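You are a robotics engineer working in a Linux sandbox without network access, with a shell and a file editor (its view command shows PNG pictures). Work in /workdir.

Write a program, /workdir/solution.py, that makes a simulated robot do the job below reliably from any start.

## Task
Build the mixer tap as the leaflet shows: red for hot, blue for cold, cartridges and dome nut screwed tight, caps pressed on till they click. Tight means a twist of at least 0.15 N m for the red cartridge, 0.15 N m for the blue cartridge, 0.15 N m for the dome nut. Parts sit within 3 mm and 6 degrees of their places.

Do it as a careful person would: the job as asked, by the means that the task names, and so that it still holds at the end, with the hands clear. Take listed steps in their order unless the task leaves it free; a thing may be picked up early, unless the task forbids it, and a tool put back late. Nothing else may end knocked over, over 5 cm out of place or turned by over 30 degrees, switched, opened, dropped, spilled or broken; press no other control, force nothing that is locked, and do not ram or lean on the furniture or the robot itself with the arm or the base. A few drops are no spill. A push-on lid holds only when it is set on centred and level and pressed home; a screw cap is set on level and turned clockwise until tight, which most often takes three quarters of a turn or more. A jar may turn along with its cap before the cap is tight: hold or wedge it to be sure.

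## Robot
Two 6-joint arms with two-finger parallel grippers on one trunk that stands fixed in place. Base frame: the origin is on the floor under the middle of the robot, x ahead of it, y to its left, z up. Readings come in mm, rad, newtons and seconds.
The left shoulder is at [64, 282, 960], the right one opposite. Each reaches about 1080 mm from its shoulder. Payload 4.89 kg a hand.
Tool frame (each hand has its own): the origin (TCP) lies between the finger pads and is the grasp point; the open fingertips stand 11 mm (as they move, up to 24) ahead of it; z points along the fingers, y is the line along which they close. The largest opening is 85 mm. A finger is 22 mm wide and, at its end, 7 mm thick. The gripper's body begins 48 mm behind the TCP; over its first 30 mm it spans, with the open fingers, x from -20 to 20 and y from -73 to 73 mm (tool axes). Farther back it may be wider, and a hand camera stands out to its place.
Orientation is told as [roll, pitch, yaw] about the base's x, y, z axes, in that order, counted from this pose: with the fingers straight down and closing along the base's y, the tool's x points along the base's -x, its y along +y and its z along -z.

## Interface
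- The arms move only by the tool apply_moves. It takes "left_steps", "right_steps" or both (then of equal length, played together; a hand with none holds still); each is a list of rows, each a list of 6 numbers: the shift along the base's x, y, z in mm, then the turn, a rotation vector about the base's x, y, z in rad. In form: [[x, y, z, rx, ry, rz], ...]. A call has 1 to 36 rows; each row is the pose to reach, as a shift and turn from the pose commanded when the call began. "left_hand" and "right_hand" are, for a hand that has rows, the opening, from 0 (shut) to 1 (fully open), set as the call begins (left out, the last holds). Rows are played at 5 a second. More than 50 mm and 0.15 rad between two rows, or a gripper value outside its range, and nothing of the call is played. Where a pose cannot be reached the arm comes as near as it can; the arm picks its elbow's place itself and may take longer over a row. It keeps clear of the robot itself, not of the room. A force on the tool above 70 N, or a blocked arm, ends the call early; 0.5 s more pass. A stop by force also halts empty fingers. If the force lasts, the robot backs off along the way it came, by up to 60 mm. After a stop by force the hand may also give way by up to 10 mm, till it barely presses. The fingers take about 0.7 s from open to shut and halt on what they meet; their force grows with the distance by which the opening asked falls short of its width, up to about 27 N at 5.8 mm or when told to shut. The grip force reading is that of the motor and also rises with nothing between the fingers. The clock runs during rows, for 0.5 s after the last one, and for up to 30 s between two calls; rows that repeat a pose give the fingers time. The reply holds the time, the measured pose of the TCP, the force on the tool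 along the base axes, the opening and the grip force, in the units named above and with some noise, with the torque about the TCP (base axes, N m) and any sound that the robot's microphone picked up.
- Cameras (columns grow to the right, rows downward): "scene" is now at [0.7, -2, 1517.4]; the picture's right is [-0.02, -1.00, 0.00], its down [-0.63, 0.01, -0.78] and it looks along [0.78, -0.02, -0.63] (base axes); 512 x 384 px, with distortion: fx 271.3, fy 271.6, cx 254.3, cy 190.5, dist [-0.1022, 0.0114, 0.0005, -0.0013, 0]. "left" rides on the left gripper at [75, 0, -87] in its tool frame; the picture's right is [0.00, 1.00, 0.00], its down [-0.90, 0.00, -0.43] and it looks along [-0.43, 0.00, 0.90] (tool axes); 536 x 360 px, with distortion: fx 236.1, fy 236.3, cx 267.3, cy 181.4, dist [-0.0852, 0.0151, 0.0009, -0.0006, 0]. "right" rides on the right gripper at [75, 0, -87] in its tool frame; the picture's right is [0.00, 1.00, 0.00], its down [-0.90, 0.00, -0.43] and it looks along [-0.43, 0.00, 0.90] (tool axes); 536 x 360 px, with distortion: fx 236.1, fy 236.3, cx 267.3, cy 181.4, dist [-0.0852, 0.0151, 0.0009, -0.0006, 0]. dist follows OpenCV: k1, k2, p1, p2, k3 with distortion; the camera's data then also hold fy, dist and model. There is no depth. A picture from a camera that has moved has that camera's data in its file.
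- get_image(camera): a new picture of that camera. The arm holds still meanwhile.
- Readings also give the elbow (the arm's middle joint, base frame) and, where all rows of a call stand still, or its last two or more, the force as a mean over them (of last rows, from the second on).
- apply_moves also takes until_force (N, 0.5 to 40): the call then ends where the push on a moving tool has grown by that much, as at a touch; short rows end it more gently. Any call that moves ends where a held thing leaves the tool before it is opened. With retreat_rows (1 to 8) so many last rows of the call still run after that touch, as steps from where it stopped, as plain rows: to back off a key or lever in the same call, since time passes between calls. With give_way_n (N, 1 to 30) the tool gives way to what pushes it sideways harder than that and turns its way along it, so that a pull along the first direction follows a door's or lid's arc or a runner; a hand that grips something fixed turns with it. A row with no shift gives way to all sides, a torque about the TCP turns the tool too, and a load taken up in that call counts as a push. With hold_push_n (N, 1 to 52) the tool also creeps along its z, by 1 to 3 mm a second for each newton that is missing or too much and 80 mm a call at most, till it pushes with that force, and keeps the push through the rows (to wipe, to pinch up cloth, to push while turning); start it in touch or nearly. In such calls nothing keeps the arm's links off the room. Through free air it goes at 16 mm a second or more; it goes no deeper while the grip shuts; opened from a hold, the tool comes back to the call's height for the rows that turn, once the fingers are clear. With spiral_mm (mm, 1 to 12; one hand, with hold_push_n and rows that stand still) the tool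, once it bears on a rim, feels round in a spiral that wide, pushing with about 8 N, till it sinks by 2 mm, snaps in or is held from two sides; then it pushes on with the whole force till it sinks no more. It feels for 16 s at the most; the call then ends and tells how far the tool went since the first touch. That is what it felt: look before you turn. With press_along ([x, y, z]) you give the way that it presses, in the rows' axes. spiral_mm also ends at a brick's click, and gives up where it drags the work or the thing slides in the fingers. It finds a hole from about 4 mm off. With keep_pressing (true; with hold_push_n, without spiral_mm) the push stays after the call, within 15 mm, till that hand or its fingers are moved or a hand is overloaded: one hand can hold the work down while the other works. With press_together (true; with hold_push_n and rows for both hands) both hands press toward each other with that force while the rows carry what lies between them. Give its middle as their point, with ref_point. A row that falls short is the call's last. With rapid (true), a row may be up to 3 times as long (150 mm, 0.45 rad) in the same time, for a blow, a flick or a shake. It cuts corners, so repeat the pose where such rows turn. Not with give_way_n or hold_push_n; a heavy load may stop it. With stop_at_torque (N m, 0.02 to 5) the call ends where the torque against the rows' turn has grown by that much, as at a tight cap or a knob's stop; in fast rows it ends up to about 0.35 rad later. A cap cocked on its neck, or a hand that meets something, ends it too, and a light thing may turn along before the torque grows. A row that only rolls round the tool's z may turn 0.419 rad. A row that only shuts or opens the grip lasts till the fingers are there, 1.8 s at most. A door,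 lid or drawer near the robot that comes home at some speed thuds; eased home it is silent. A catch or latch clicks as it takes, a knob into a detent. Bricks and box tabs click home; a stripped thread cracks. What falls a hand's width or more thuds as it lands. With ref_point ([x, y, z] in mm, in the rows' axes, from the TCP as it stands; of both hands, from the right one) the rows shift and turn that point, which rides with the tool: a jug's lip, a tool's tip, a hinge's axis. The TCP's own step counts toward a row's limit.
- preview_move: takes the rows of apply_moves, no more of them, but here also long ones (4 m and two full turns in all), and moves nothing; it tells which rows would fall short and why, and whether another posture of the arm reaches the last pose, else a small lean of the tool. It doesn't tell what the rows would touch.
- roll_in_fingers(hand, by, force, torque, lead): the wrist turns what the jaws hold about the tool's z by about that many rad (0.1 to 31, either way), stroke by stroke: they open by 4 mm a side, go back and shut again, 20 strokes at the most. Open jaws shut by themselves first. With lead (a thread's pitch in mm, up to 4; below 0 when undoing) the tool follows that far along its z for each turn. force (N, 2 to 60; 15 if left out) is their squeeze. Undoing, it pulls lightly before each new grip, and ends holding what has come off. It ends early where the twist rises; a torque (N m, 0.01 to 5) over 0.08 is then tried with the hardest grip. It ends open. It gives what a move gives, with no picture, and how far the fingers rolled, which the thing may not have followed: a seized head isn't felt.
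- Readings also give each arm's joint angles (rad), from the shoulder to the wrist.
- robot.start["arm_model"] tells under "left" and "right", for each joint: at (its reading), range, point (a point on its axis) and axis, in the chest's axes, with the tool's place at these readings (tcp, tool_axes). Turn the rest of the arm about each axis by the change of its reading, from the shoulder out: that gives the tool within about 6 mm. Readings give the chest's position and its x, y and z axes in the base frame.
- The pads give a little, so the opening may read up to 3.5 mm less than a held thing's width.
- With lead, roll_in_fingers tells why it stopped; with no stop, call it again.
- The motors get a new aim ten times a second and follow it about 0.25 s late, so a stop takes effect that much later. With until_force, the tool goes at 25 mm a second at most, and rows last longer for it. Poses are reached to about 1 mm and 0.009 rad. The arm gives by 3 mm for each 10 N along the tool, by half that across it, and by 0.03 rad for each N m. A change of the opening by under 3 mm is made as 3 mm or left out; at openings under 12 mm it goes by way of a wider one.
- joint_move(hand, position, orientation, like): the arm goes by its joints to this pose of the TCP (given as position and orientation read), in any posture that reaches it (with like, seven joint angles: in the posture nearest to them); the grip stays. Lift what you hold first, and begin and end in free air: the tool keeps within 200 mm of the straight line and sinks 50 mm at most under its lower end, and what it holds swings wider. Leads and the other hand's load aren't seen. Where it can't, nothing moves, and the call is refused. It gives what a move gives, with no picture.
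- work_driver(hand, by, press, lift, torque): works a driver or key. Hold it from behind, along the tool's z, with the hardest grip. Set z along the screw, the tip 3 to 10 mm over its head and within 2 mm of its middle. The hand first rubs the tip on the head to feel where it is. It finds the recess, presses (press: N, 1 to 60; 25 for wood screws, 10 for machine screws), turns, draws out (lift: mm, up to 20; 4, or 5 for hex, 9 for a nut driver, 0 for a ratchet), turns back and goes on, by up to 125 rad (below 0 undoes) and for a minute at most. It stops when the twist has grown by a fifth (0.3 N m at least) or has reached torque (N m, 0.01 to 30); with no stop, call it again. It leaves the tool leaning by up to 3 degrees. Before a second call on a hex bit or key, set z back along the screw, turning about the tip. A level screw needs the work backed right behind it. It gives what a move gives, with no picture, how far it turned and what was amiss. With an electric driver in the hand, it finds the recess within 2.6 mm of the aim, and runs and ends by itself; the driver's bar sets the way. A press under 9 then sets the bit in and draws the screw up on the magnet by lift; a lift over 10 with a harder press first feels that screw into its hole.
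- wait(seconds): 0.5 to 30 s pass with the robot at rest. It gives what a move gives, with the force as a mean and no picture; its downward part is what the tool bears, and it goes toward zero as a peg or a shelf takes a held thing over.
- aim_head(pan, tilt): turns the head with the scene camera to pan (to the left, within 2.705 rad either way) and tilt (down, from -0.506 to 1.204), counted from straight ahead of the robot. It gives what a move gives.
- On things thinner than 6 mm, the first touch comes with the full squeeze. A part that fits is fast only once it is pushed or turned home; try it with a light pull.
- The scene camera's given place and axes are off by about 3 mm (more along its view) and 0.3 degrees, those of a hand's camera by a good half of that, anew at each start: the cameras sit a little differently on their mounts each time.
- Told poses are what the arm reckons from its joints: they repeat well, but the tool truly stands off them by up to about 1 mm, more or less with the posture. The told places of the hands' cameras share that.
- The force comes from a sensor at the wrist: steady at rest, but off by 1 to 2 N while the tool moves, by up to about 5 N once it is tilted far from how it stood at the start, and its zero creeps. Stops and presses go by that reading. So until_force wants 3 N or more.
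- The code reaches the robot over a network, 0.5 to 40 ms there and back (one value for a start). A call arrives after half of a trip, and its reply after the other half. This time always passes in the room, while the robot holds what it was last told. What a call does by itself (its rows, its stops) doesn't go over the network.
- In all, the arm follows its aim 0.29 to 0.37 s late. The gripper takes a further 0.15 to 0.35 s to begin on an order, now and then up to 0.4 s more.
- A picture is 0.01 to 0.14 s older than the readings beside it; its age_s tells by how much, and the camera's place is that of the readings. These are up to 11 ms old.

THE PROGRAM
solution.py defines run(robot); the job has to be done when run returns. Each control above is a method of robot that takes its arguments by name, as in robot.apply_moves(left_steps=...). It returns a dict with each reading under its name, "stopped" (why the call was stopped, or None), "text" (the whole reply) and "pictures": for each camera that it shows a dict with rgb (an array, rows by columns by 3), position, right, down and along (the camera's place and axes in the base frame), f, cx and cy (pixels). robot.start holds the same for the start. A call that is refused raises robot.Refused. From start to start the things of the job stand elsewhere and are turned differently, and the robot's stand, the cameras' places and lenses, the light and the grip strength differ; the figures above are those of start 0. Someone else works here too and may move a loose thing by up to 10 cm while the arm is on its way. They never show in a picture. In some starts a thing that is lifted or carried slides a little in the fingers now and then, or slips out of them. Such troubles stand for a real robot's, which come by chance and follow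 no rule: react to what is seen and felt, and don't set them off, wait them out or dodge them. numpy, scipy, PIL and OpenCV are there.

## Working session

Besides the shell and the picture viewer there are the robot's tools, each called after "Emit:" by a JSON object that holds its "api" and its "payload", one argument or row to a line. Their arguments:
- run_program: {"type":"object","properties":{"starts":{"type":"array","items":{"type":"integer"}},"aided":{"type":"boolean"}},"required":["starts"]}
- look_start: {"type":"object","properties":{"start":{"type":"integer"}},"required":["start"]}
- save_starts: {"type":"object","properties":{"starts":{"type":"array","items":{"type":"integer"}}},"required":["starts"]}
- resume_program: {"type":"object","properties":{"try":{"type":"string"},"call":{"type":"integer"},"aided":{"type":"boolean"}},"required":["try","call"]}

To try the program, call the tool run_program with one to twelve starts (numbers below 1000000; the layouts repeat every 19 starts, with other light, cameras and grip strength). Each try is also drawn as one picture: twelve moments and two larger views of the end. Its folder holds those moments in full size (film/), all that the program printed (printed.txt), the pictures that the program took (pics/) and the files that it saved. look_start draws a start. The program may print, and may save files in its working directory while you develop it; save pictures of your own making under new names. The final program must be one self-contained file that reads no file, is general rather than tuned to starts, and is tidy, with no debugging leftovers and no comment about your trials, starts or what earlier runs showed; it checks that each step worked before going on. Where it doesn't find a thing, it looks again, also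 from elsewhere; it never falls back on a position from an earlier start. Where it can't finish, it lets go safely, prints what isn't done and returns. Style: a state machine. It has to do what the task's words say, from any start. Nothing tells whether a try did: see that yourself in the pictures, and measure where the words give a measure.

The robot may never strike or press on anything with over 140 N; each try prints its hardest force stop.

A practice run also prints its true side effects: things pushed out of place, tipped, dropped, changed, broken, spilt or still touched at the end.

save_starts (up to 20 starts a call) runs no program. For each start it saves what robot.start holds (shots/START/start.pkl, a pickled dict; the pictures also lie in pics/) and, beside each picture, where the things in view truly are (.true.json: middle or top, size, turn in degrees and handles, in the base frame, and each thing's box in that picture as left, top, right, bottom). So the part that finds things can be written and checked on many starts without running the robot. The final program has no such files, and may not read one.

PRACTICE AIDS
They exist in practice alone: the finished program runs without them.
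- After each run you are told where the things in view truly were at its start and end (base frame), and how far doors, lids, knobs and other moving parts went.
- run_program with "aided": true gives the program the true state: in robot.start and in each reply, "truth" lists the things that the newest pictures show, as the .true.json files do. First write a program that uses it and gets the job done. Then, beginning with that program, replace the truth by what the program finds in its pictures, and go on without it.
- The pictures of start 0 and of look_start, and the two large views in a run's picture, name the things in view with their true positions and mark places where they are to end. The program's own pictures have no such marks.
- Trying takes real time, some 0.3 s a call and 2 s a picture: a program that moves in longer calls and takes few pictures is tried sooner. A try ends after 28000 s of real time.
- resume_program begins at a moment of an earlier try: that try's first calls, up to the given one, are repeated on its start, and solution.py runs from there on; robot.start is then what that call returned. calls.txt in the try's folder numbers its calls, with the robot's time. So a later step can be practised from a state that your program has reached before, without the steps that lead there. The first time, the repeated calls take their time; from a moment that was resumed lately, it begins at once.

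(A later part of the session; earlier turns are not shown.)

```bash
cd /workdir && cat src/c_see.py src/d_plan.py
```

```text
# ---------------------------------------------------------------- seeing


def lens_pixels(lens, points):
    """Where points, given in a camera's axes, fall in its picture."""
    depth = np.maximum(points[..., 2], 1.0)
    x, y = np.clip(points[..., 0] / depth, -1.9, 1.9), np.clip(points[..., 1] / depth, -1.9, 1.9)
    k1, k2, p1, p2, k3 = lens["dist"]
    r2 = x * x + y * y
    gain = 1 + r2 * (k1 + r2 * (k2 + r2 * k3))
    return np.stack([lens["f"] * (x * gain + 2 * p1 * x * y + p2 * (r2 + 2 * x * x)) + lens["cx"],
                     lens["fy"] * (y * gain + p1 * (r2 + 2 * y * y) + 2 * p2 * x * y) + lens["cy"]], -1)


def sampled(picture, pixels, outside):
    """A picture's values at a table of pixels."""
    return cv2.remap(picture, *np.moveaxis(np.float32(pixels), -1, 0), cv2.INTER_LINEAR, borderValue=(outside,) * 4)


class View:
    """A picture, with its camera's place corrected by mount (a shift in mm and a turn in mrad) and its colours by gains."""

    def __init__(self, picture, worktop, mount=np.zeros(6), gains=np.ones(3)):
        self.picture = picture
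        self.rgb = np.float32(picture["rgb"] * gains)
        axes = np.array([picture["right"], picture["down"], picture["along"]], float).T
        self.eye = np.array(picture["position"], float) - worktop * UP + axes @ mount[:3]
        self.axes = axes @ Rotation.from_rotvec(mount[3:] * 1e-3).as_matrix()

    def project(self, points):
        return lens_pixels(self.picture, (points - self.eye) @ self.axes)

    def colours(self, points):
        """The colours seen at a table of points; not a number outside the picture."""
        return sampled(self.rgb, self.project(points), np.nan)


def level_grid(centre, half, step):
    ticks = np.arange(-half, half + step / 2, step)
    return np.stack([*np.meshgrid(ticks, ticks, indexing="ij"), np.zeros((len(ticks), len(ticks)))], -1) + centre


def peaks(score, size, least, most):
    """The indices of a table's highest local maxima, best first."""
    found = np.argwhere((score == ndimage.maximum_filter(score, size)) & (score > least))
    return [tuple(index) for index in sorted(found, key=lambda index: -score[tuple(index)])[:most]]


def redness(rgb):
    return (rgb[..., 0] - rgb[..., 1:].max(-1)) / (rgb.sum(-1) + 20)


def blueness(rgb):
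    return (rgb[..., 2] - rgb[..., :2].max(-1)) / (rgb.sum(-1) + 20)


def greenness(rgb):
    return (rgb[..., 1] - rgb[..., 0]) / (rgb.sum(-1) + 20)


BENCH_MIDDLE = np.array([750.0, 0.0, 0.0])
BENCH_HALF = 700.0
PLATE_TINT = np.array([0.93, 1.0, 1.05])


def plate_colours(view, body):
    """The colours on the bare middle of the plate."""
    spots = [[body.point(along, PLATE_TOP, front) for along in range(-40, 41, 8)] for front in (55, 65, 75, 85)]
    return view.colours(np.array(spots)).reshape(-1, 3)


def colour_gains(views, body):
    """The gains that take a camera's colour cast out of its pictures of the plate."""
    plate = np.nanmedian(np.vstack([plate_colours(view, body) for view in views]), axis=0)
    return PLATE_TINT * plate[1] / plate


def find_body(view):
    """Roughly finds the body by the red and the blue dot on its plain, dark plate."""
    grid = level_grid(at_height(BENCH_MIDDLE, DOT_HEIGHT), BENCH_HALF, 2.0)
    rgb = np.nan_to_num(view.colours(grid))
    tints = [ndimage.gaussian_filter(tint(rgb), 2.5) for tint in (redness, blueness)]
    best, best_score = None, 0.0
    for red in peaks(tints[0], 11, 0.05, 25):
        for blue in peaks(tints[1], 11, 0.05, 12):
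            span = grid[blue] - grid[red]
            misfit = abs(np.linalg.norm(span) - (COLD - HOT))
            if misfit > 15:
                continue
            yaw = math.atan2(span[1], span[0])
            body = Body(*(grid[red] + span / 2 + DOT_TO_AXIS * heading(yaw + math.pi / 2))[:2], yaw)
            plate = plate_colours(view, body)
            grey = plate.sum(1) + 20
            plain = np.median(np.ptp(plate, axis=1) / grey) + np.median(np.abs(grey / np.median(grey) - 1))
            score = min(tints[0][red], tints[1][blue], 0.15) + 0.15 - plain - 0.004 * misfit
            if score > best_score and np.median(grey) < 330:
                best, best_score = body, score
    return best


def dot_pixel(view, guess, tint):
    """The middle of one of the plate's dots in a picture; None unless it is seen whole."""
    centre = guess
    for half in (26, 16, 16):
        grid = level_grid(centre, half, 0.25)
        rgb = view.colours(grid)
        shade = np.nan_to_num(tint(rgb))
        core = shade > 0.6 * np.percentile(shade, 95)
        labels, count = ndimage.label(core)
        if not count or np.percentile(shade, 95) < 0.08:
            return None
        core = labels == 1 + np.argmax(np.bincount(labels.ravel())[1:])
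        centre = grid[core].mean(0)
    radius = np.linalg.norm(grid - centre, axis=-1)
    if np.isnan(rgb[radius < 15]).any():
        return None
    plate, paint = np.median(rgb[(radius > 13) & (radius < 15)], axis=0), np.median(rgb[radius < 8], axis=0)
    chroma = paint - plate - (paint - plate) @ plate / (plate @ plate) * plate
    share = np.nan_to_num((rgb - plate) @ chroma / (chroma @ chroma))
    weight = np.clip(2 * share - 0.5, 0, 1) * (radius < 14)
    centre = (grid * weight[..., None]).sum((0, 1)) / weight.sum()
    spread = np.linalg.eigvalsh(np.cov((grid - centre)[..., :2].reshape(-1, 2).T, aweights=weight.ravel()))
    sizes = 4 * np.sqrt(spread)
    return view.project(centre) if abs(sizes.mean() - DOT_SIZE) < 3 and np.ptp(sizes) < 1.0 else None


def dot_pixels(view, body):
    """Both dots in a picture, looked for where the body is believed to be and then everywhere."""
    for search in (False, True):
        guess = find_body(view) if search else body
        if guess is not None:
            pixels = [dot_pixel(view, dot, tint) for dot, tint in zip(guess.dots(), (redness, blueness))]
            if all(pixel is not None for pixel in pixels):
                return np.array(pixels)
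    return None


def body_in_place(view, body):
    """Whether a dot is seen where it is believed to be, and none elsewhere."""
    pixels = [dot_pixel(view, dot, tint) for dot, tint in zip(body.dots(), (redness, blueness))]
    errors = [np.linalg.norm(pixel - view.project(dot)) for pixel, dot in zip(pixels, body.dots()) if pixel is not None]
    return max(errors, default=math.inf) < 1.2


def fit_body(view, pixels, body):
    """The body's pose that explains its dots in one picture."""
    def misfit(x):
        return np.r_[(view.project(Body(*x[:3]).dots() + x[3] * UP) - pixels).ravel(), 0.1 * x[3]]
    fit = least_squares(misfit, np.r_[body, 0.0], x_scale=(1, 1, 0.01, 1))
    return Body(*fit.x[:3]) if np.abs(fit.fun).max() < 0.8 else None


def fit_mount(shots, body, worktop, worktop_doubt):
    """A hand camera's mount, the body's pose and the worktop's height from several pictures of the dots."""
    def misfit(x):
        seen = [View(picture, x[9], x[:6]).project(Body(*x[6:9]).dots()) - pixels for picture, pixels in shots]
        return np.r_[np.ravel(seen), 0.15 * x[:6] / (1.5, 1.5, 2.5, 4, 4, 4), 0.15 * (x[9] - worktop) / worktop_doubt]
    fit = least_squares(misfit, np.r_[np.zeros(6), body, worktop], x_scale="jac")
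    return fit.x[:6], Body(*fit.x[6:9]), fit.x[9], np.abs(fit.fun).max()


def find_trays(view):
    """Roughly finds the green and the blue-green tray."""
    grid = level_grid(at_height(BENCH_MIDDLE, TRAY_FLOOR), BENCH_HALF, 5.0)
    rgb = np.nan_to_num(view.colours(grid))
    green = greenness(rgb) > 0.08
    labels, count = ndimage.label(ndimage.binary_opening(ndimage.binary_fill_holes(green), iterations=2))
    patches = [grid[labels == label + 1] for label in range(count)]
    return [Slab(at_height((patch.min(0) + patch.max(0)) / 2, TRAY_FLOOR), math.pi / 2, TRAY_LENGTH, TRAY_DEPTH)
            for patch in patches if len(patch) > 500 and patch[:, 0].min() < 900]


def fit_tray(view, tray):
    """The tray's pose, near a guess, at which its rim best parts green from the worktop."""
    for half, step in ((24, 3), (3, 0.5)):
        shifts, best = level_grid(np.zeros(3), half, step).reshape(-1, 1, 3), (-math.inf, tray)
        for yaw in tray.yaw + np.arange(-half, half + 0.1, step) / 200:
            turned = tray._replace(yaw=yaw)
            inner, outer = (np.clip(greenness(view.colours(turned.outline(inset) + shifts)), 0, 0.08) for inset in (step + 1, -step - 1))
            scores = np.nansum(inner - outer, axis=1)
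            best = max(best, (scores.max(), turned._replace(at=tray.at + shifts[scores.argmax(), 0])), key=lambda pair: pair[0])
        tray = best[1]
    return tray

# ---------------------------------------------------------------- choosing poses


TILTS = np.radians([0] + [sign * size for size in (5, 10, 14, 18, 22, 26, 30, 35) for sign in (1, -1)])
ANY_YAW = np.radians(np.arange(-180, 180, 10))
LEAST_GAP = 3.0
LOOKOUTS = ((0.7, 175), (0.7, 220), (0.5, 190), (0.25, 200), (0.5, 260), (0.25, 270), (0.0, 250))    # slant and distance

# A way to take a part, whose foot then lies at hold in the tool's axes, and the pose that sets it down.
Grasp = namedtuple("Grasp", "cost arm part hold pose placing for_tap", defaults=(None,) * 6)
Strokes = namedtuple("Strokes", "cost arm tilt first last")


def grip_yaws(kind, yaw):
    if not kind.faces:
        return ANY_YAW
    across_flats = 0.0 if kind is HANDLE else math.pi / 2
    return yaw + across_flats + 2 * math.pi * np.arange(kind.faces) / kind.faces


def pose_cost(arm, pose, points, room, rise):
    """How awkward it is to come down to a pose from rise above it; infinite where that can't be done."""
    if not arm.reaches(pose, pose.raised(rise)):
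        return math.inf
    points = pose.carries(points)
    gap = room.gap(points)
    if gap < LEAST_GAP or not room.admits(points):
        return math.inf
    return 0.6 * max(0.0, 12.0 - gap) + 0.7 * abs(arm.posture(pose)[1])


def best_pose(arm, opening, foot, hold, yaws, tilt, room, rise):
    """The cost and the pose of the handiest of some ways to hold a part at foot."""
    points = hand_points(opening)
    poses = [holding(foot, hold, yaw, tilt) for yaw in yaws]
    return min(((pose_cost(arm, pose, points, room, rise), pose) for pose in poses), key=lambda pair: pair[0])


def touching_pose(arm, spot, opening, yaws, room):
    """The most upright pose that brings the fingertips to a spot."""
    for tilt in TILTS:
        cost, pose = best_pose(arm, opening + 16, spot + UP, tip_edge(opening, tilt), yaws, tilt, room, max(120 - spot[2], 20))
        if cost < math.inf:
            return pose.raised(-1)
    raise Trouble(f"the {arm.side} hand can't reach there")


def placing_yaws(kind, body, turned):
    """The tool's yaws at which a part, held turned by so much from the tool, sits the right way round."""
    if kind is SPOUT:
        return [body.front - turned]
    return grip_yaws(kind, body.yaw - turned) if kind is HANDLE else ANY_YAW


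def plan_grasp(arms, part, body, target, room, clear):
    """The best way to take a part so that the same grip can bring it to target."""
    kind, best = part.kind, Grasp(math.inf, None, part)
    around = room.only(lambda column: apart(column, target) > 5)
    yaws = grip_yaws(kind, part.yaw)
    for tilt in TILTS:
        hold = nominal_hold(kind, tilt, part.foot[2] - room.ground(part.foot[None])[0])
        for arm in arms:
            for choice in (yaws[:, None] if kind is SPOUT else [yaws]):
                cost = 30 * abs(tilt)
                if cost < best.cost:
                    taking, pose = best_pose(arm, kind.opening, part.foot, hold, choice, tilt, room, 80.0)
                    turned = part.yaw - pose.yaw
                    bringing, placing = best_pose(arm, kind.opening, target, hold, placing_yaws(kind, body, turned),
                                                  tilt, around, clear - target[2])
                    if cost + taking + bringing < best.cost:
                        best = Grasp(cost + taking + bringing, arm, part, hold, pose, placing, True)
    return best


def stroke_end(arm, kind, foot, hold, yaw, tilt, room, way):
    """How far round, one way or the other, the hand can swing about a part from a yaw."""
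    points = hand_points(kind.opening)
    while True:
        pose = holding(foot, hold, yaw + 0.05 * way, tilt)
        if pose_cost(arm, pose, points, room, 10.0) == math.inf:
            return yaw
        yaw = pose.yaw


def plan_strokes(arms, holder, kind, foot, room):
    """The arm, tilt and range of yaws with which a part is screwed home in few strokes."""
    best = Strokes(math.inf, None, 0.0, 0.0, 0.0)
    for tilt in TILTS[TILTS >= 0]:
        hold = nominal_hold(kind, tilt)
        for arm in arms:
            cost, pose = best_pose(arm, kind.opening, foot, hold, ANY_YAW, tilt, room, 25.0)
            if cost < math.inf:
                first, last = (stroke_end(arm, kind, foot, hold, arm.unwound(pose), tilt, room, way) for way in (1, -1))
                if first - last > math.pi / 3:
                    cost = kind.short / THREAD_LEAD / (first - last - 0.5) + 40 * tilt + 4 * (arm is not holder)
                    best = min(best, Strokes(cost, arm, tilt, first, last), key=lambda strokes: strokes.cost)
    return best


def sees_dots(pose, body, riding, room):
    """Whether neither the hand, its load nor the tap would hide the plate's dots from the hand's camera."""
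    rims = np.array([dot + 15 * heading(a) for dot in body.dots() for a in np.arange(0, 6.2, 0.5)])
    eye = pose.at + pose.axes @ CAMERA_AT
    rays = (rims - eye) @ pose.axes @ CAMERA_AXES
    slopes = rays[:, :2] / rays[:, 2:]
    if np.abs(slopes[:, 0]).max() > 0.95 or slopes[:, 1].min() < -0.68 or slopes[:, 1].max() > 0.3:
        return False
    near = (riding - CAMERA_AT) @ CAMERA_AXES
    near = near[near[:, 2] > 20]
    if np.linalg.norm(slopes[:, None] - near[:, :2] / near[:, 2:], axis=-1).min() < 0.08:
        return False
    line = (rims + np.linspace(0, 0.6, 25)[:, None, None] * (eye - rims)).reshape(-1, 3)
    return room.gap(line) > 0


def dot_lookouts(arm, near, body, riding, room, swings):
    """Poses from which the hand's camera sees both dots, those most like near first. None lies far behind the tap."""
    ticks = np.arange(-160, 161, 20)
    shifts = sorted(((dx, dy, swing) for dx in ticks for dy in ticks for swing in swings),
                    key=lambda shift: math.hypot(*shift[:2]) + 120 * abs(shift[2]))
    for dx, dy, swing in shifts:
        pose = Pose(near.at + (dx, dy, 0), near.yaw + swing, near.tilt)
        farthest = max(pose.at[0], (pose.at + pose.axes @ CAMERA_AT)[0])
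        if farthest < body.x + 120 and arm.reaches(pose) and sees_dots(pose, body, riding, room):
            yield pose


def overhead(arm, point, height, swing=0.0):
    """A pose from which the hand's camera has a clear look down on a point."""
    yaw = arm.posture(Pose(at_height(point, height), 0.0, 0.0))[2] - 0.16 * arm.sign + swing
    return Pose(at_height(point, height) + (0 if swing else 30) * heading(yaw), yaw, 0.0)


def close_lookouts(arm, point, room):
    """Poses all round a point from which the hand's camera sees it, each as near and as slanting as there is room for."""
    bearing, points = arm.posture(Pose(point, 0.0, 0.0))[2], hand_points(0)
    taller = room.only(lambda column: column[3] > point[2] and apart(column, point) > column[2])
    for side in bearing + np.linspace(-2.5, 2.5, 6):
        for (slant, distance), yaw in product(LOOKOUTS, (side, side - 0.3, side + 0.3)):
            sight = distance * (math.cos(slant) * UP - math.sin(slant) * heading(yaw))
            pose = holding(point + sight, CAMERA_AT, yaw, slant - 0.25)
            if (room.gap(pose.carries(points)) > 15 and pose_cost(arm, pose, points, room, 170 - pose.at[2]) < math.inf
                    and taller.gap(point + np.linspace(0.15, 1, 40)[:, None] * sight) > 6):
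                yield pose
                break
```

```bash
cd /workdir && cat src/e_parts.py src/e_tumbled.py
```

```text
# ---------------------------------------------------------------- finding parts


ROUND, FAR, NEAR = (0.0, math.pi), (0.0, 1.4), (math.pi, 1.4)
ZOOM = 3
SIGHT = 230.0

# An edge that a part shows: a level circle or polygon, or only its arc on the far or the near side.
Rim = namedtuple("Rim", "radius height arc sides", defaults=(ROUND, 0))
# How a part looks: its edges, circles on it with a test of their colour, and the least edge score of a match.
Looks = namedtuple("Looks", "rims paints least")


def lift(rgb, ground):
    return np.log((rgb.sum(-1) + 20) / (ground.sum(-1) + 20))


def is_red(rgb, ground):
    return redness(rgb) > 0.16


def is_blue(rgb, ground):
    return blueness(rgb) > 0.08


def is_grey(rgb, ground):
    return (np.ptp(rgb, axis=-1) < 0.11 * (rgb.sum(-1) + 20)) & (greenness(rgb) < 0.055)


def is_mirror(rgb, ground):
    return is_grey(rgb, ground) & (lift(rgb, ground) > 0.0) & (np.ptp(lift(rgb, ground), axis=-1)[:, None] > 0.3)


def is_shaded(rgb, ground):
    return lift(rgb, ground) < 0.1


def is_black(rgb, ground):
    return is_grey(rgb, ground) & (lift(rgb, ground) < -0.2)


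def is_white(rgb, ground):
    return is_grey(rgb, ground) & (lift(rgb, ground) > 0.3)


def is_cream(rgb, ground):
    return (np.abs(blueness(rgb) + 0.062) < 0.032) & (np.abs(redness(rgb) - 0.015) < 0.025) & (lift(rgb, ground) > 0.15)


CARTRIDGE_RIMS = (Rim(4.0, 64.5), Rim(10.6, 27.0, NEAR), Rim(13.2, 19.0, FAR, 6), Rim(13.0, 10.5, NEAR, 6))
HANDLE_RIMS = (Rim(4.7, 22.2), Rim(20.3, 20.7, FAR, 8), Rim(22.4, 10.7, NEAR, 8))
CAP_RIMS = (Rim(9.7, 10.8), Rim(9.3, 0.0, NEAR))

# Where two kinds match at one place, the earlier one is taken.
LOOKS = {
    RED_CARTRIDGE: Looks(CARTRIDGE_RIMS, {Rim(8, 28): is_red}, 0.23),
    BLUE_CARTRIDGE: Looks(CARTRIDGE_RIMS, {Rim(8, 28): is_blue}, 0.23),
    HANDLE: Looks(HANDLE_RIMS, {Rim(12, 21): is_cream}, 0.42),
    RING: Looks((Rim(17.9, 4.7, FAR), Rim(17.6, -0.3, NEAR), Rim(10.6, 5.0)), {Rim(14, 5): is_white}, 0.42),
    COVER: Looks((Rim(5.2, 28.0), Rim(19.8, 26.5)), {Rim(12, 27): is_grey}, 0.42),
    SPOUT: Looks((Rim(17.6, 36.0), Rim(11.8, 36.0)), {Rim(14.5, 36): is_grey}, 0.24),
    RED_CAP: Looks(CAP_RIMS, {Rim(5, 12): is_red}, 0.32),
    BLUE_CAP: Looks(CAP_RIMS, {Rim(5, 12): is_blue}, 0.32),
    SEAL: Looks((Rim(4.3, 8.3), Rim(9.3, 7.3, FAR), Rim(9.5, 1.7, NEAR)), {Rim(7, 8): is_black}, 0.36),
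    NUT: Looks((Rim(12.8, 17.7, FAR), Rim(14.3, 14.8)), {Rim(7, 20): is_mirror, Rim(16, 6, NEAR): is_shaded}, 0.24),
}


def face_height(kind):
    return next(iter(LOOKS[kind].paints)).height


def rim_points(rim, feet, yaws, eye, count):
    """Points along a rim for each of some feet and yaws."""
    middle, half = rim.arc
    away = np.arctan2(feet[:, 1] - eye[1], feet[:, 0] - eye[0])[:, None]
    angles = away + middle + np.linspace(-half, half, int(count * half / math.pi), endpoint=rim.arc != ROUND)
    radii = rim.radius / (np.cos(wrap(angles - np.reshape(yaws, (-1, 1)), 2 * math.pi / rim.sides)) if rim.sides else 1)
    return feet[:, None] + np.stack([radii * np.cos(angles), radii * np.sin(angles), 0 * angles + rim.height], -1)


def tube_lines(foot, yaws, eye):
    """The two outlines of the spout's arm for each of some yaws."""
    offsets = np.linspace(35, 110, 16)[:, None]
    ways = np.array([heading(yaw) for yaw in yaws])[:, None] + TUBE_SLOPE * UP
    axis = foot + UP + offsets * ways
    across = np.cross(axis - eye, ways)
    across *= TUBE_RADIUS / np.linalg.norm(across, axis=-1, keepdims=True)
    return [axis + across, axis - across]


class Finder:
    """Matches the parts' edges and paints against a hand camera's picture, leaving out the hand and some columns."""

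    def __init__(self, view, opening, columns=()):
        self.view = view
        self.bright = 1.9 * np.percentile(view.rgb.sum(-1), 35)
        tone = np.log(cv2.resize(view.rgb, None, fx=ZOOM, fy=ZOOM, interpolation=cv2.INTER_CUBIC).clip(0) + 15)
        tone = cv2.GaussianBlur(tone, (0, 0), 0.75 * ZOOM)
        dx, dy = (cv2.Sobel(tone, -1, *order, scale=ZOOM / 8) for order in ((1, 0), (0, 1)))
        free = np.ones(tone.shape[:2], np.float32)
        hidden = [lens_pixels(view.picture, (piece - CAMERA_AT) @ CAMERA_AXES) for piece in hand_pieces(opening)]
        hidden += [view.project(np.array([(x, y, z) + radius * heading(a) for a in np.arange(0, 6.2, 0.4)
                                          for z in (TRAY_FLOOR, top)])) for x, y, radius, top in columns]
        for corners in hidden:
            cv2.fillConvexPoly(free, cv2.convexHull(np.int32(corners * ZOOM + 1)), 0)
        free[[0, -1]], free[:, [0, -1]] = 0, 0
        self.slopes = np.dstack([(dx * dx).mean(-1), (dx * dy).mean(-1), (dy * dy).mean(-1), free]) * free[..., None]

    def at(self, pixels):
        column, row = np.moveaxis((pixels * ZOOM + ZOOM / 2).astype(int), -1, 0)
        return self.slopes[row.clip(0, self.slopes.shape[0] - 1), column.clip(0, self.slopes.shape[1] - 1)]

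    def shows(self, points):
        return self.at(self.view.project(points))[..., 3] > 0

    def agreement(self, pixels, tangents, faint=0.1):
        """How well the picture's edges follow the tangents at rows of pixels: near 0 for chance, and 1 at best."""
        xx, xy, yy, free = np.moveaxis(self.at(pixels), -1, 0)
        tx, ty = np.moveaxis(tangents, -1, 0)
        along = np.abs(xx * tx * tx + 2 * xy * tx * ty + yy * ty * ty) / (tx * tx + ty * ty + 1e-9)
        along, across = np.sqrt(along), np.sqrt(np.abs(xx + yy - along))
        return ((across - along) / (across + along + faint)).mean(-1) / np.maximum(free.mean(-1), 0.6)

    def edge_score(self, lines):
        scores = [self.agreement(pixels, np.gradient(pixels, axis=-2)) for pixels in map(self.view.project, lines)]
        return 0.7 * np.mean(scores, axis=0) + 0.3 * np.min(scores, axis=0)

    def score(self, kind, feet, yaws=None, count=48):
        """The edge score of a part at each of some feet; without yaws its polygons count as circles."""
        rims = [rim._replace(radius=rim.radius * 1.04, sides=0) if rim.sides and yaws is None else rim
                for rim in LOOKS[kind].rims]
        return self.edge_score([rim_points(rim, feet, yaws, self.view.eye, count) for rim in rims])

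    def colours(self, rim, feet):
        pixels = self.view.project(rim_points(rim, feet, 0.0, self.view.eye, round(12 * math.pi / rim.arc[1])))
        column, row = np.moveaxis((pixels + 0.5).astype(int), -1, 0)
        height, width, _ = self.view.rgb.shape
        return self.view.rgb[row.clip(0, height - 1), column.clip(0, width - 1)].astype(float)

    def ground(self, kind, feet):
        return self.colours(Rim(kind.width / 2 + 9, 0), feet)

    def painted(self, kind, feet, share):
        """Whether a part at each of some feet would have its colours, and no white appliance under it."""
        ground = np.median(self.ground(kind, feet), axis=1, keepdims=True)
        shares = [test(self.colours(rim, feet), ground).mean(-1) for rim, test in LOOKS[kind].paints.items()]
        return (np.min(shares, axis=0) > share) & ~(is_grey(ground, None) & (ground.sum(-1) > self.bright))[:, 0]

    def best_yaw(self, kind, foot):
        """The yaw that fits a part at foot best, and its score."""
        if kind is SPOUT:
            yaws = np.radians(np.arange(0, 360, 0.5))
            scores = self.edge_score(tube_lines(foot, yaws, self.view.eye))
        else:
            yaws = np.radians(np.arange(0, 360 / kind.faces))
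            scores = self.score(kind, np.tile(foot, (len(yaws), 1)), yaws, 96)
        return yaws[np.argmax(scores)], scores.max()

    def refine(self, kind, foot, reach):
        """The best match for a part within reach of foot."""
        yaw = None
        for half, step in ((reach, 1.0), (1.2, 0.2)):
            feet = level_grid(foot, half, step).reshape(-1, 3)
            scores = self.score(kind, feet, yaw)
            foot = feet[np.argmax(scores)]
            yaw = self.best_yaw(kind, foot)[0] if kind.faces else 0.0
        return Part(kind, foot, yaw, scores.max())

    def matches(self, kind, centre, half, least, share=0.6):
        """The matches for a kind of part around centre, best first."""
        grid = level_grid(centre, half, 2.0)
        feet, scores = grid.reshape(-1, 3), np.zeros(grid.shape[:2])
        tried = np.flatnonzero(self.shows(feet + face_height(kind) * UP))
        tried = tried[self.painted(kind, feet[tried], share)]
        scores.flat[tried] = self.score(kind, feet[tried], count=24)
        found = [self.refine(kind, grid[index], 2.0) for index in peaks(scores, 7, 0.5 * least, 12)]
        found = [part for part in found if part.score > least and self.painted(kind, part.foot[None], share)[0]]
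        return sorted(found, key=lambda part: -part.score)

    def grounded(self, part, body):
        """The match, moved along the line of sight to the height of what it stands on."""
        kind, feet = part.kind, part.foot[None]
        if body.plate.inset(part.foot) > 0:
            height = PLATE_TOP
        elif np.mean(greenness(self.ground(kind, feet)) > 0.03) > 0.3:
            on_stand = kind is RING and np.median(greenness(self.colours(Rim(4, 5), feet))) < 0.03
            height = kind.rest if on_stand else TRAY_FLOOR
        else:
            height = 0.0
        if height == part.foot[2]:
            return part
        sight = part.foot + face_height(kind) * UP - self.view.eye
        return self.refine(kind, part.foot + sight * (height - part.foot[2]) / sight[2], 2.0)

    def parts(self, body):
        """All loose parts in sight."""
        found = []
        for kind, looks in LOOKS.items():
            for part in self.matches(kind, at_height(self.view.eye, kind.rest), SIGHT, looks.least):
                part = self.grounded(part, body)
                taken = body.columns() + [column for other in found for column in other.columns()]
                painted_on = kind in CAPS and min(apart(part.foot, dot) for dot in body.dots()) < 8
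                armless = kind is SPOUT and self.best_yaw(kind, part.foot)[1] < looks.least
                occupied = any(apart(part.foot, column) < column[2] + kind.width / 4 for column in taken)
                part.score -= 0.0 if self.would_show(part) else 0.1
                if part.score > looks.least and not (painted_on or armless or occupied):
                    found.append(part)
        return found

    def would_show(self, part):
        """Whether a part's place lies in plain sight."""
        outline = [part.foot + 0.8 * part.kind.width * heading(a) + height * UP
                   for a in np.arange(0, 6.2, 0.5) for height in (0, face_height(part.kind))]
        return apart(part.foot, self.view.eye) < 0.7 * SIGHT and self.shows(np.array(outline)).all()

    def find_again(self, part, reach):
        """The match for a known part near its place, or None."""
        kind, least = part.kind, 0.7 * LOOKS[part.kind].least
        for seen in self.matches(kind, part.foot, reach, least, 0.3):
            if kind is SPOUT and self.best_yaw(kind, seen.foot)[1] < LOOKS[kind].least:
                seen.yaw = part.yaw
            return seen
        return None

    def sees_seal(self, foot):
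        """Whether a valve's bore shows rubber rather than brass."""
        return np.median(blueness(self.colours(Rim(7, 8, FAR), foot[None]))) > -0.17

# ---------------------------------------------------------------- finding a part that has fallen


def is_bright(rgb, ground):
    return is_grey(rgb, ground) & (lift(rgb, ground) > 0.1)


class Shape(namedtuple("Shape", "contour paint painted waist least")):
    """A part as a turned shape.

    Its contour of (radius, height) runs from the hole in its foot to that in its top. Painted and waist are the
    heights between which it has its paint and can be gripped; least is the least score of a match.
    """

    @property
    def middle(self):
        return np.mean(self.painted)

    def radius(self, height):
        radii, heights = np.array(self.contour)[1:-1].T
        return np.interp(height, heights, radii)

    def underside(self, axes):
        """How far it reaches down from its middle, for each of some ways that its axis points."""
        radii, heights = np.array(self.contour).T
        return (np.hypot(axes[:, :1], axes[:, 1:2]) * radii - axes[:, 2:] * (heights - self.middle)).max(1)

    def depth(self, axes):
        """How far its surface lies straight under its middle."""
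        return 1 / np.maximum(np.hypot(axes[:, 0], axes[:, 1]) / self.radius(self.middle), abs(axes[:, 2]) / self.middle)


CARTRIDGE_CONTOUR = ((0, 0), (10, 0), (10, 10.5), (14, 10.5), (14, 19), (10.6, 19), (10.6, 28), (4, 28), (4, 65), (0, 65))
CAP_CONTOUR = ((4.7, 0), (9.5, 0), (9.6, 11.2), (0, 13))
SHAPES = {
    SEAL: Shape(((4.3, 0), (9.4, 0.7), (9.4, 7.3), (4.3, 8)), is_black, (0, 8), (2, 6), 0.3),
    RED_CARTRIDGE: Shape(CARTRIDGE_CONTOUR, is_red, (19.5, 28), (11, 18), 0.28),
    BLUE_CARTRIDGE: Shape(CARTRIDGE_CONTOUR, is_blue, (19.5, 28), (11, 18), 0.28),
    COVER: Shape(((16.5, 0), (22, 0), (19.8, 26.5), (5.2, 28)), is_bright, (0, 28), (2, 16), 0.24),
    HANDLE: Shape(((6, 0), (18, 0), (23.3, 10.7), (21, 20.7), (4.7, 22.2)), is_cream, (0, 22), (9, 13), 0.3),
    RED_CAP: Shape(CAP_CONTOUR, is_red, (0, 13), (1, 10), 0.33),
    BLUE_CAP: Shape(CAP_CONTOUR, is_blue, (0, 13), (1, 10), 0.33),
    RING: Shape(((10.6, 0), (17.8, 0), (17.8, 5), (10.6, 5)), is_white, (0, 5), (1, 4), 0.45),
    NUT: Shape(((5, 0), (16.3, 0), (16.3, 11), (14.3, 14.8), (12.8, 17.7), (8, 22), (0, 22)), is_bright, (0, 22), (1, 10), 0.24),
}
SLANTS = np.radians(np.arange(0, 181, 3))

# A part in any attitude; its axis points from its foot to its top.
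Fallen = namedtuple("Fallen", "score middle axis")


def unit(vectors):
    return vectors / (np.linalg.norm(vectors, axis=-1, keepdims=True) + 1e-9)


def evenly(items, weights, count):
    """So many of some items, picked at even steps of their summed weights."""
    sums = np.cumsum(weights)
    return items[np.searchsorted(sums, (np.arange(count) + 0.5) / count * sums[-1])]


def aspect(shape, slant):
    """What a shape shows to an eye that is slanted from its axis towards x.

    Gives dashes along its edges and spots of its paint, both from its middle, and the edges' whole length.
    """
    eye, corners = np.array([math.sin(slant), 0.0, math.cos(slant)]), np.array(shape.contour, float)
    runs = [np.linspace(a, b, math.ceil(math.dist(a, b)), endpoint=False) for a, b in zip(corners, corners[1:])]
    contour = np.vstack([*runs, corners[-1]])
    net = contour[:, None, :1] * np.array([heading(a) for a in np.linspace(0, 2 * math.pi, 73)]) + contour[:, None, 1:] * UP
    knots, upward = net[:-1, :-1], net[1:, :-1]
    facing = np.cross(net[:-1, 1:] - upward, net[1:, 1:] - knots) @ eye
    front, creased = np.pad(facing > 0, ((1, 1), (0, 0))), (contour[:, None] == corners).all(-1).any(-1)
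    dashes = np.vstack([np.stack([net[:, :-1], net[:, 1:]], -2)[creased[:, None] & (front[1:] | front[:-1])],
                        np.stack([knots, upward], -2)[(facing > 0) != np.roll(facing > 0, 1, axis=1)]])

    def in_sight(points):
        x, y, z = np.moveaxis(points[..., None, :] + np.arange(2, 60, 2)[:, None] * eye, -1, 0)
        return (np.hypot(x, y) > np.interp(z, corners[1:-1, 1], corners[1:-1, 0], 0, 0) - 0.8).all(-1)

    lengths = np.linalg.norm(np.cross(dashes[:, 1] - dashes[:, 0], eye), axis=-1) * in_sight(dashes.mean(1))
    areas = facing.clip(0) * ((abs(knots[..., 2] - shape.middle) <= np.ptp(shape.painted) / 2) * in_sight(knots) + 1e-9)
    return (evenly(dashes, lengths, 72) - shape.middle * UP, evenly(knots.reshape(-1, 3), areas.ravel(), 20) - shape.middle * UP,
            lengths.sum())


class Hunter:
    """Finds one kind of part, in any attitude, in several pictures of one spot. It leaves out some known columns."""

    def __init__(self, kind, views, room, known=()):
        self.shape, self.room = SHAPES[kind], room
        self.radius = self.shape.radius(self.shape.middle)
        self.dashes, self.spots, self.lengths = map(np.array, zip(*(aspect(self.shape, slant) for slant in SLANTS)))
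        self.finders = [Finder(view, 0, [(x, y, radius + 1.5, top) for x, y, radius, top in known]) for view in views]
        self.paints = [self.paint_map(finder) for finder in self.finders]
        self.random = np.random.default_rng(0)

    def blurred(self, picture, view, radii):
        return cv2.GaussianBlur(picture, (0, 0), radii * self.radius * view.picture["f"] / view.eye[2])

    def paint_map(self, finder):
        """Where a picture has the part's colour, unless all around has it too."""
        rgb = finder.view.rgb
        ground = np.float32(cv2.medianBlur(np.uint8(rgb.clip(0, 255)), 75))
        paint = self.shape.paint(rgb, ground) * finder.slopes[1::ZOOM, 1::ZOOM, 3]
        return paint - self.blurred(paint, finder.view, 2.0)

    def score(self, middles, axes):
        """How well the part matches in each of some poses, less a penalty for sinking in or for not reaching the ground."""
        scores = []
        for finder, paint in zip(self.finders, self.paints):
            sight = unit(finder.view.eye - middles)
            side = unit(np.cross(axes, sight))
            frames = np.stack([np.cross(side, axes), side, axes], 1)
            slants = np.round(np.arccos((sight * axes).sum(1).clip(-1, 1)) / SLANTS[1]).astype(int)
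            ends = finder.view.project(middles[:, None] + self.dashes[slants].reshape(len(axes), -1, 3) @ frames)
            agreement = finder.agreement((ends[:, ::2] + ends[:, 1::2]) / 2, ends[:, ::2] - ends[:, 1::2], 0.25)
            painted = sampled(paint, finder.view.project(middles[:, None] + self.spots[slants] @ frames), 0.0)
            scores.append(0.08 + (agreement - 0.08) * self.lengths[slants] / self.lengths.mean() + 0.25 * painted.mean(1))
        sunk = self.room.skyline(middles) + self.shape.depth(axes) - 2 - middles[:, 2]
        hovering = middles[:, 2] - self.shape.underside(axes) - self.room.ground(middles, self.radius) - 2
        penalty = 0.1 * sunk.clip(0) + 0.01 * hovering.clip(0, 6) + ~self.room.holds(middles, 0.6 * self.radius)
        return np.sum(scores, axis=0) / max(len(scores), 3) + 0.005 * axes[:, 2] - penalty

    def anneal(self, middles, axes, spread):
        """The best pose that is bred from some, by ever smaller random steps."""
        scores = self.score(middles, axes)
        while spread > 0.15:
            best = np.argsort(-scores)[:math.ceil(8 * spread)]
            parents = self.random.choice(best, 400)
            steps = self.random.normal(size=(2, 400, 3)) * self.random.uniform(0, spread, (2, 400, 1))
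            bred = middles[parents] + steps[0], unit(axes[parents] + steps[1] / 10)
            middles, axes = np.vstack([middles[best], bred[0]]), np.vstack([axes[best], bred[1]])
            scores, spread = np.r_[scores[best], self.score(*bred)], 0.8 * spread
        return Fallen(scores.max(), middles[scores.argmax()], axes[scores.argmax()])

    def guesses(self, site, axes):
        """Poses near a point; half of them rest on the ground."""
        middles = site + self.random.normal(size=axes.shape) * 0.3 * self.radius
        middles[:, 2] = np.where(np.arange(len(axes)) % 2, self.room.ground(middles) + self.shape.underside(axes),
                                 np.maximum(middles[:, 2], self.room.skyline(middles) + self.shape.depth(axes)))
        return middles, axes

    def fit(self, site):
        """The best match near a point: of a part that lies anyhow, the other way round, on its foot or on its top."""
        match = self.anneal(*self.guesses(site, unit(self.random.normal(size=(3000, 3)))), 4.0)
        others = [self.anneal(*self.guesses(near, np.tile(axis, (800, 1))), 1.5)
                  for near, axis in ((match.middle, -match.axis), (site, UP), (site, -UP))]
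        return max(match, *others, key=lambda fallen: fallen.score)

    def sites(self, centre):
        """The points around centre at which the part could rest and all pictures show much of its paint."""
        grid, heights, shares = level_grid(at_height(centre, 0), 170, 3.0), np.arange(4, 130, 4)[:, None, None], []
        for finder, paint in zip(self.finders, self.paints):
            blurred = self.blurred(paint, finder.view, 0.6)
            shares.append([sampled(blurred, finder.view.project(grid + height * UP), 0.0) for height in heights])
        skyline = self.room.skyline(grid)
        resting = ((heights > skyline + min(self.radius, self.shape.middle) - 3) & self.room.holds(grid, 0.7 * self.radius)
                   & (heights < ndimage.maximum_filter(skyline, int(self.radius / 2)) + 1.4 * self.radius + 8))
        sites = []
        for layer, row, column in peaks((np.mean(shares, axis=0) + np.min(shares, axis=0)) * resting, 3, 0.1, 300):
            site = at_height(grid[row, column], heights.flat[layer])
            if all(math.dist(site, other) > self.radius for other in sites):
                sites.append(site)
        return sites[:10]

    def matches(self, centre):
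        """The matches around centre that are worth a closer look, best first."""
        found = [fallen for fallen in map(self.fit, self.sites(centre)) if fallen.score > 0.85 * self.shape.least]
        return sorted(found, key=lambda fallen: -fallen.score)

# ---------------------------------------------------------------- standing a part up again


STEEPEST_TILT = math.radians(-60)
PAD_SPOTS = [(across, depth) for across in range(-9, 10, 3) for depth in range(0, 13, 2)]
# Ways to come round a fallen part: the slack, by how much the fingertips may come to rest on something, and the cost.
SQUEEZES = ((16, 0.0, 0), (9, 0.0, 5), (7, 2.5, 15))

# A grip on a fallen part: its middle lies at hold. With the tilt end it can be let go at this height over the ground.
Righting = namedtuple("Righting", "cost width pose hold end height")


def rightings(kind, fallen):
    """The grips across a fallen part's axis, each with the tilt that stands it up best, and those that only move it."""
    shape, period = SHAPES[kind], math.pi if kind in (SEAL, RING) else 2 * math.pi
    totter = 0.6 * math.atan2(shape.contour[1][0], shape.middle)
    for yaw in ANY_YAW:
        skew = abs(fallen.axis @ heading(yaw + math.pi / 2))
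        lean = math.atan2(fallen.axis @ heading(yaw), fallen.axis[2])
        for tilt in TILTS:
            if skew < 0.2:
                ends = np.arange(STEEPEST_TILT, TILTS.max(), 0.05)
                left = abs(wrap(lean + tilt - ends, period))
                costs = np.minimum(10 * (left / totter) ** 2, 20 + 20 * left) + 3 * ends ** 2 + 20 * skew
                cost, end, width, waist = costs.min(), ends[costs.argmin()], kind.width, shape.waist
            elif skew > 0.97 and kind.height < 30:
                cost, end, width, waist = 90, 0.0, kind.height, (shape.middle,) * 2
            else:
                break
            axis, down = fallen.axis @ Pose(None, yaw, tilt).axes, -Pose(None, 0.0, end).axes[2]
            line = (np.linspace(*waist, 9) - shape.middle)[:, None] * axis
            height = shape.underside((Pose(None, 0.0, end).axes @ axis)[None])[0]
            for across, depth in PAD_SPOTS:
                hold = np.array([across, 0.0, tip_length(width) - depth]) - line[4]
                inside = np.minimum(FINGER_HALF_WIDTH - abs(hold[0] + line[:, 0]), tip_length(width) - hold[2] - line[:, 2])
                fall = max(0.0, 0.5 - height + (tip_edge(width, end) - hold) @ down)
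                if inside[4] >= 2 and fall < 6:
                    yield Righting(cost + 5 * tilt ** 2 + fall - 1.5 * inside.clip(-2, 5).mean(), width,
                                   holding(fallen.middle, hold, yaw, tilt), hold, end, height + fall)


def setting_pose(arm, kind, righting, room):
    """The pose that sets a fallen part down on a clear spot in a tray; None where there is none.

    A hand that leans far points away from the robot, so that its wrist hangs out over the worktop's edge.
    """
    spots = [(tray.at + along * heading(tray.yaw) + across * heading(tray.yaw + math.pi / 2), TRAY_DEPTH / 2 - across)
             for tray in room.trays for along in range(-90, 91, 15) for across in range(65, -16, -16)]
    spots = [(spot, min(room.gap(spot[None]) - kind.width / 2, edge / 2, 30)) for spot, edge in spots]
    yaws = ANY_YAW[np.cos(ANY_YAW) < -0.8] if righting.end < TILTS.min() else ANY_YAW[::3]
    for spot, gap in sorted(spots, key=lambda pair: apart(pair[0], righting.pose.at) / 30 - pair[1]):
        if gap > 10:
            cost, pose = best_pose(arm, kind.opening, spot + righting.height * UP, righting.hold, yaws, righting.end, room, 170.0)
            if cost < math.inf:
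                return pose
    return None


def plan_righting(arms, kind, fallen, room):
    """How to take a fallen part and set it down upright, or as nearly so as one turn of the wrist allows."""
    ways = sorted(((righting.cost + cost, righting, slack, rest) for righting in rightings(kind, fallen)
                   for slack, rest, cost in SQUEEZES), key=lambda way: way[0])
    options = ((cost + pose_cost(arm, righting.pose, closing_points(righting.width, slack) - rest * UP,
                                 room._replace(back=room.back + LEAFLET_DOUBT * bool(rest)), 100.0), arm, righting, slack)
               for cost, righting, slack, rest in ways for arm in arms)
    options = islice((option for option in options if option[0] < math.inf), 150)
    for cost, arm, righting, slack in sorted(options, key=lambda option: option[0])[::5]:
        placing = setting_pose(arm, kind, righting, room)
        if placing is not None:
            part = Part(replace(kind, width=righting.width, slack=slack), fallen.middle)
            return Grasp(cost, arm, part, righting.hold, righting.pose, placing, False)
    return Grasp(math.inf)
```

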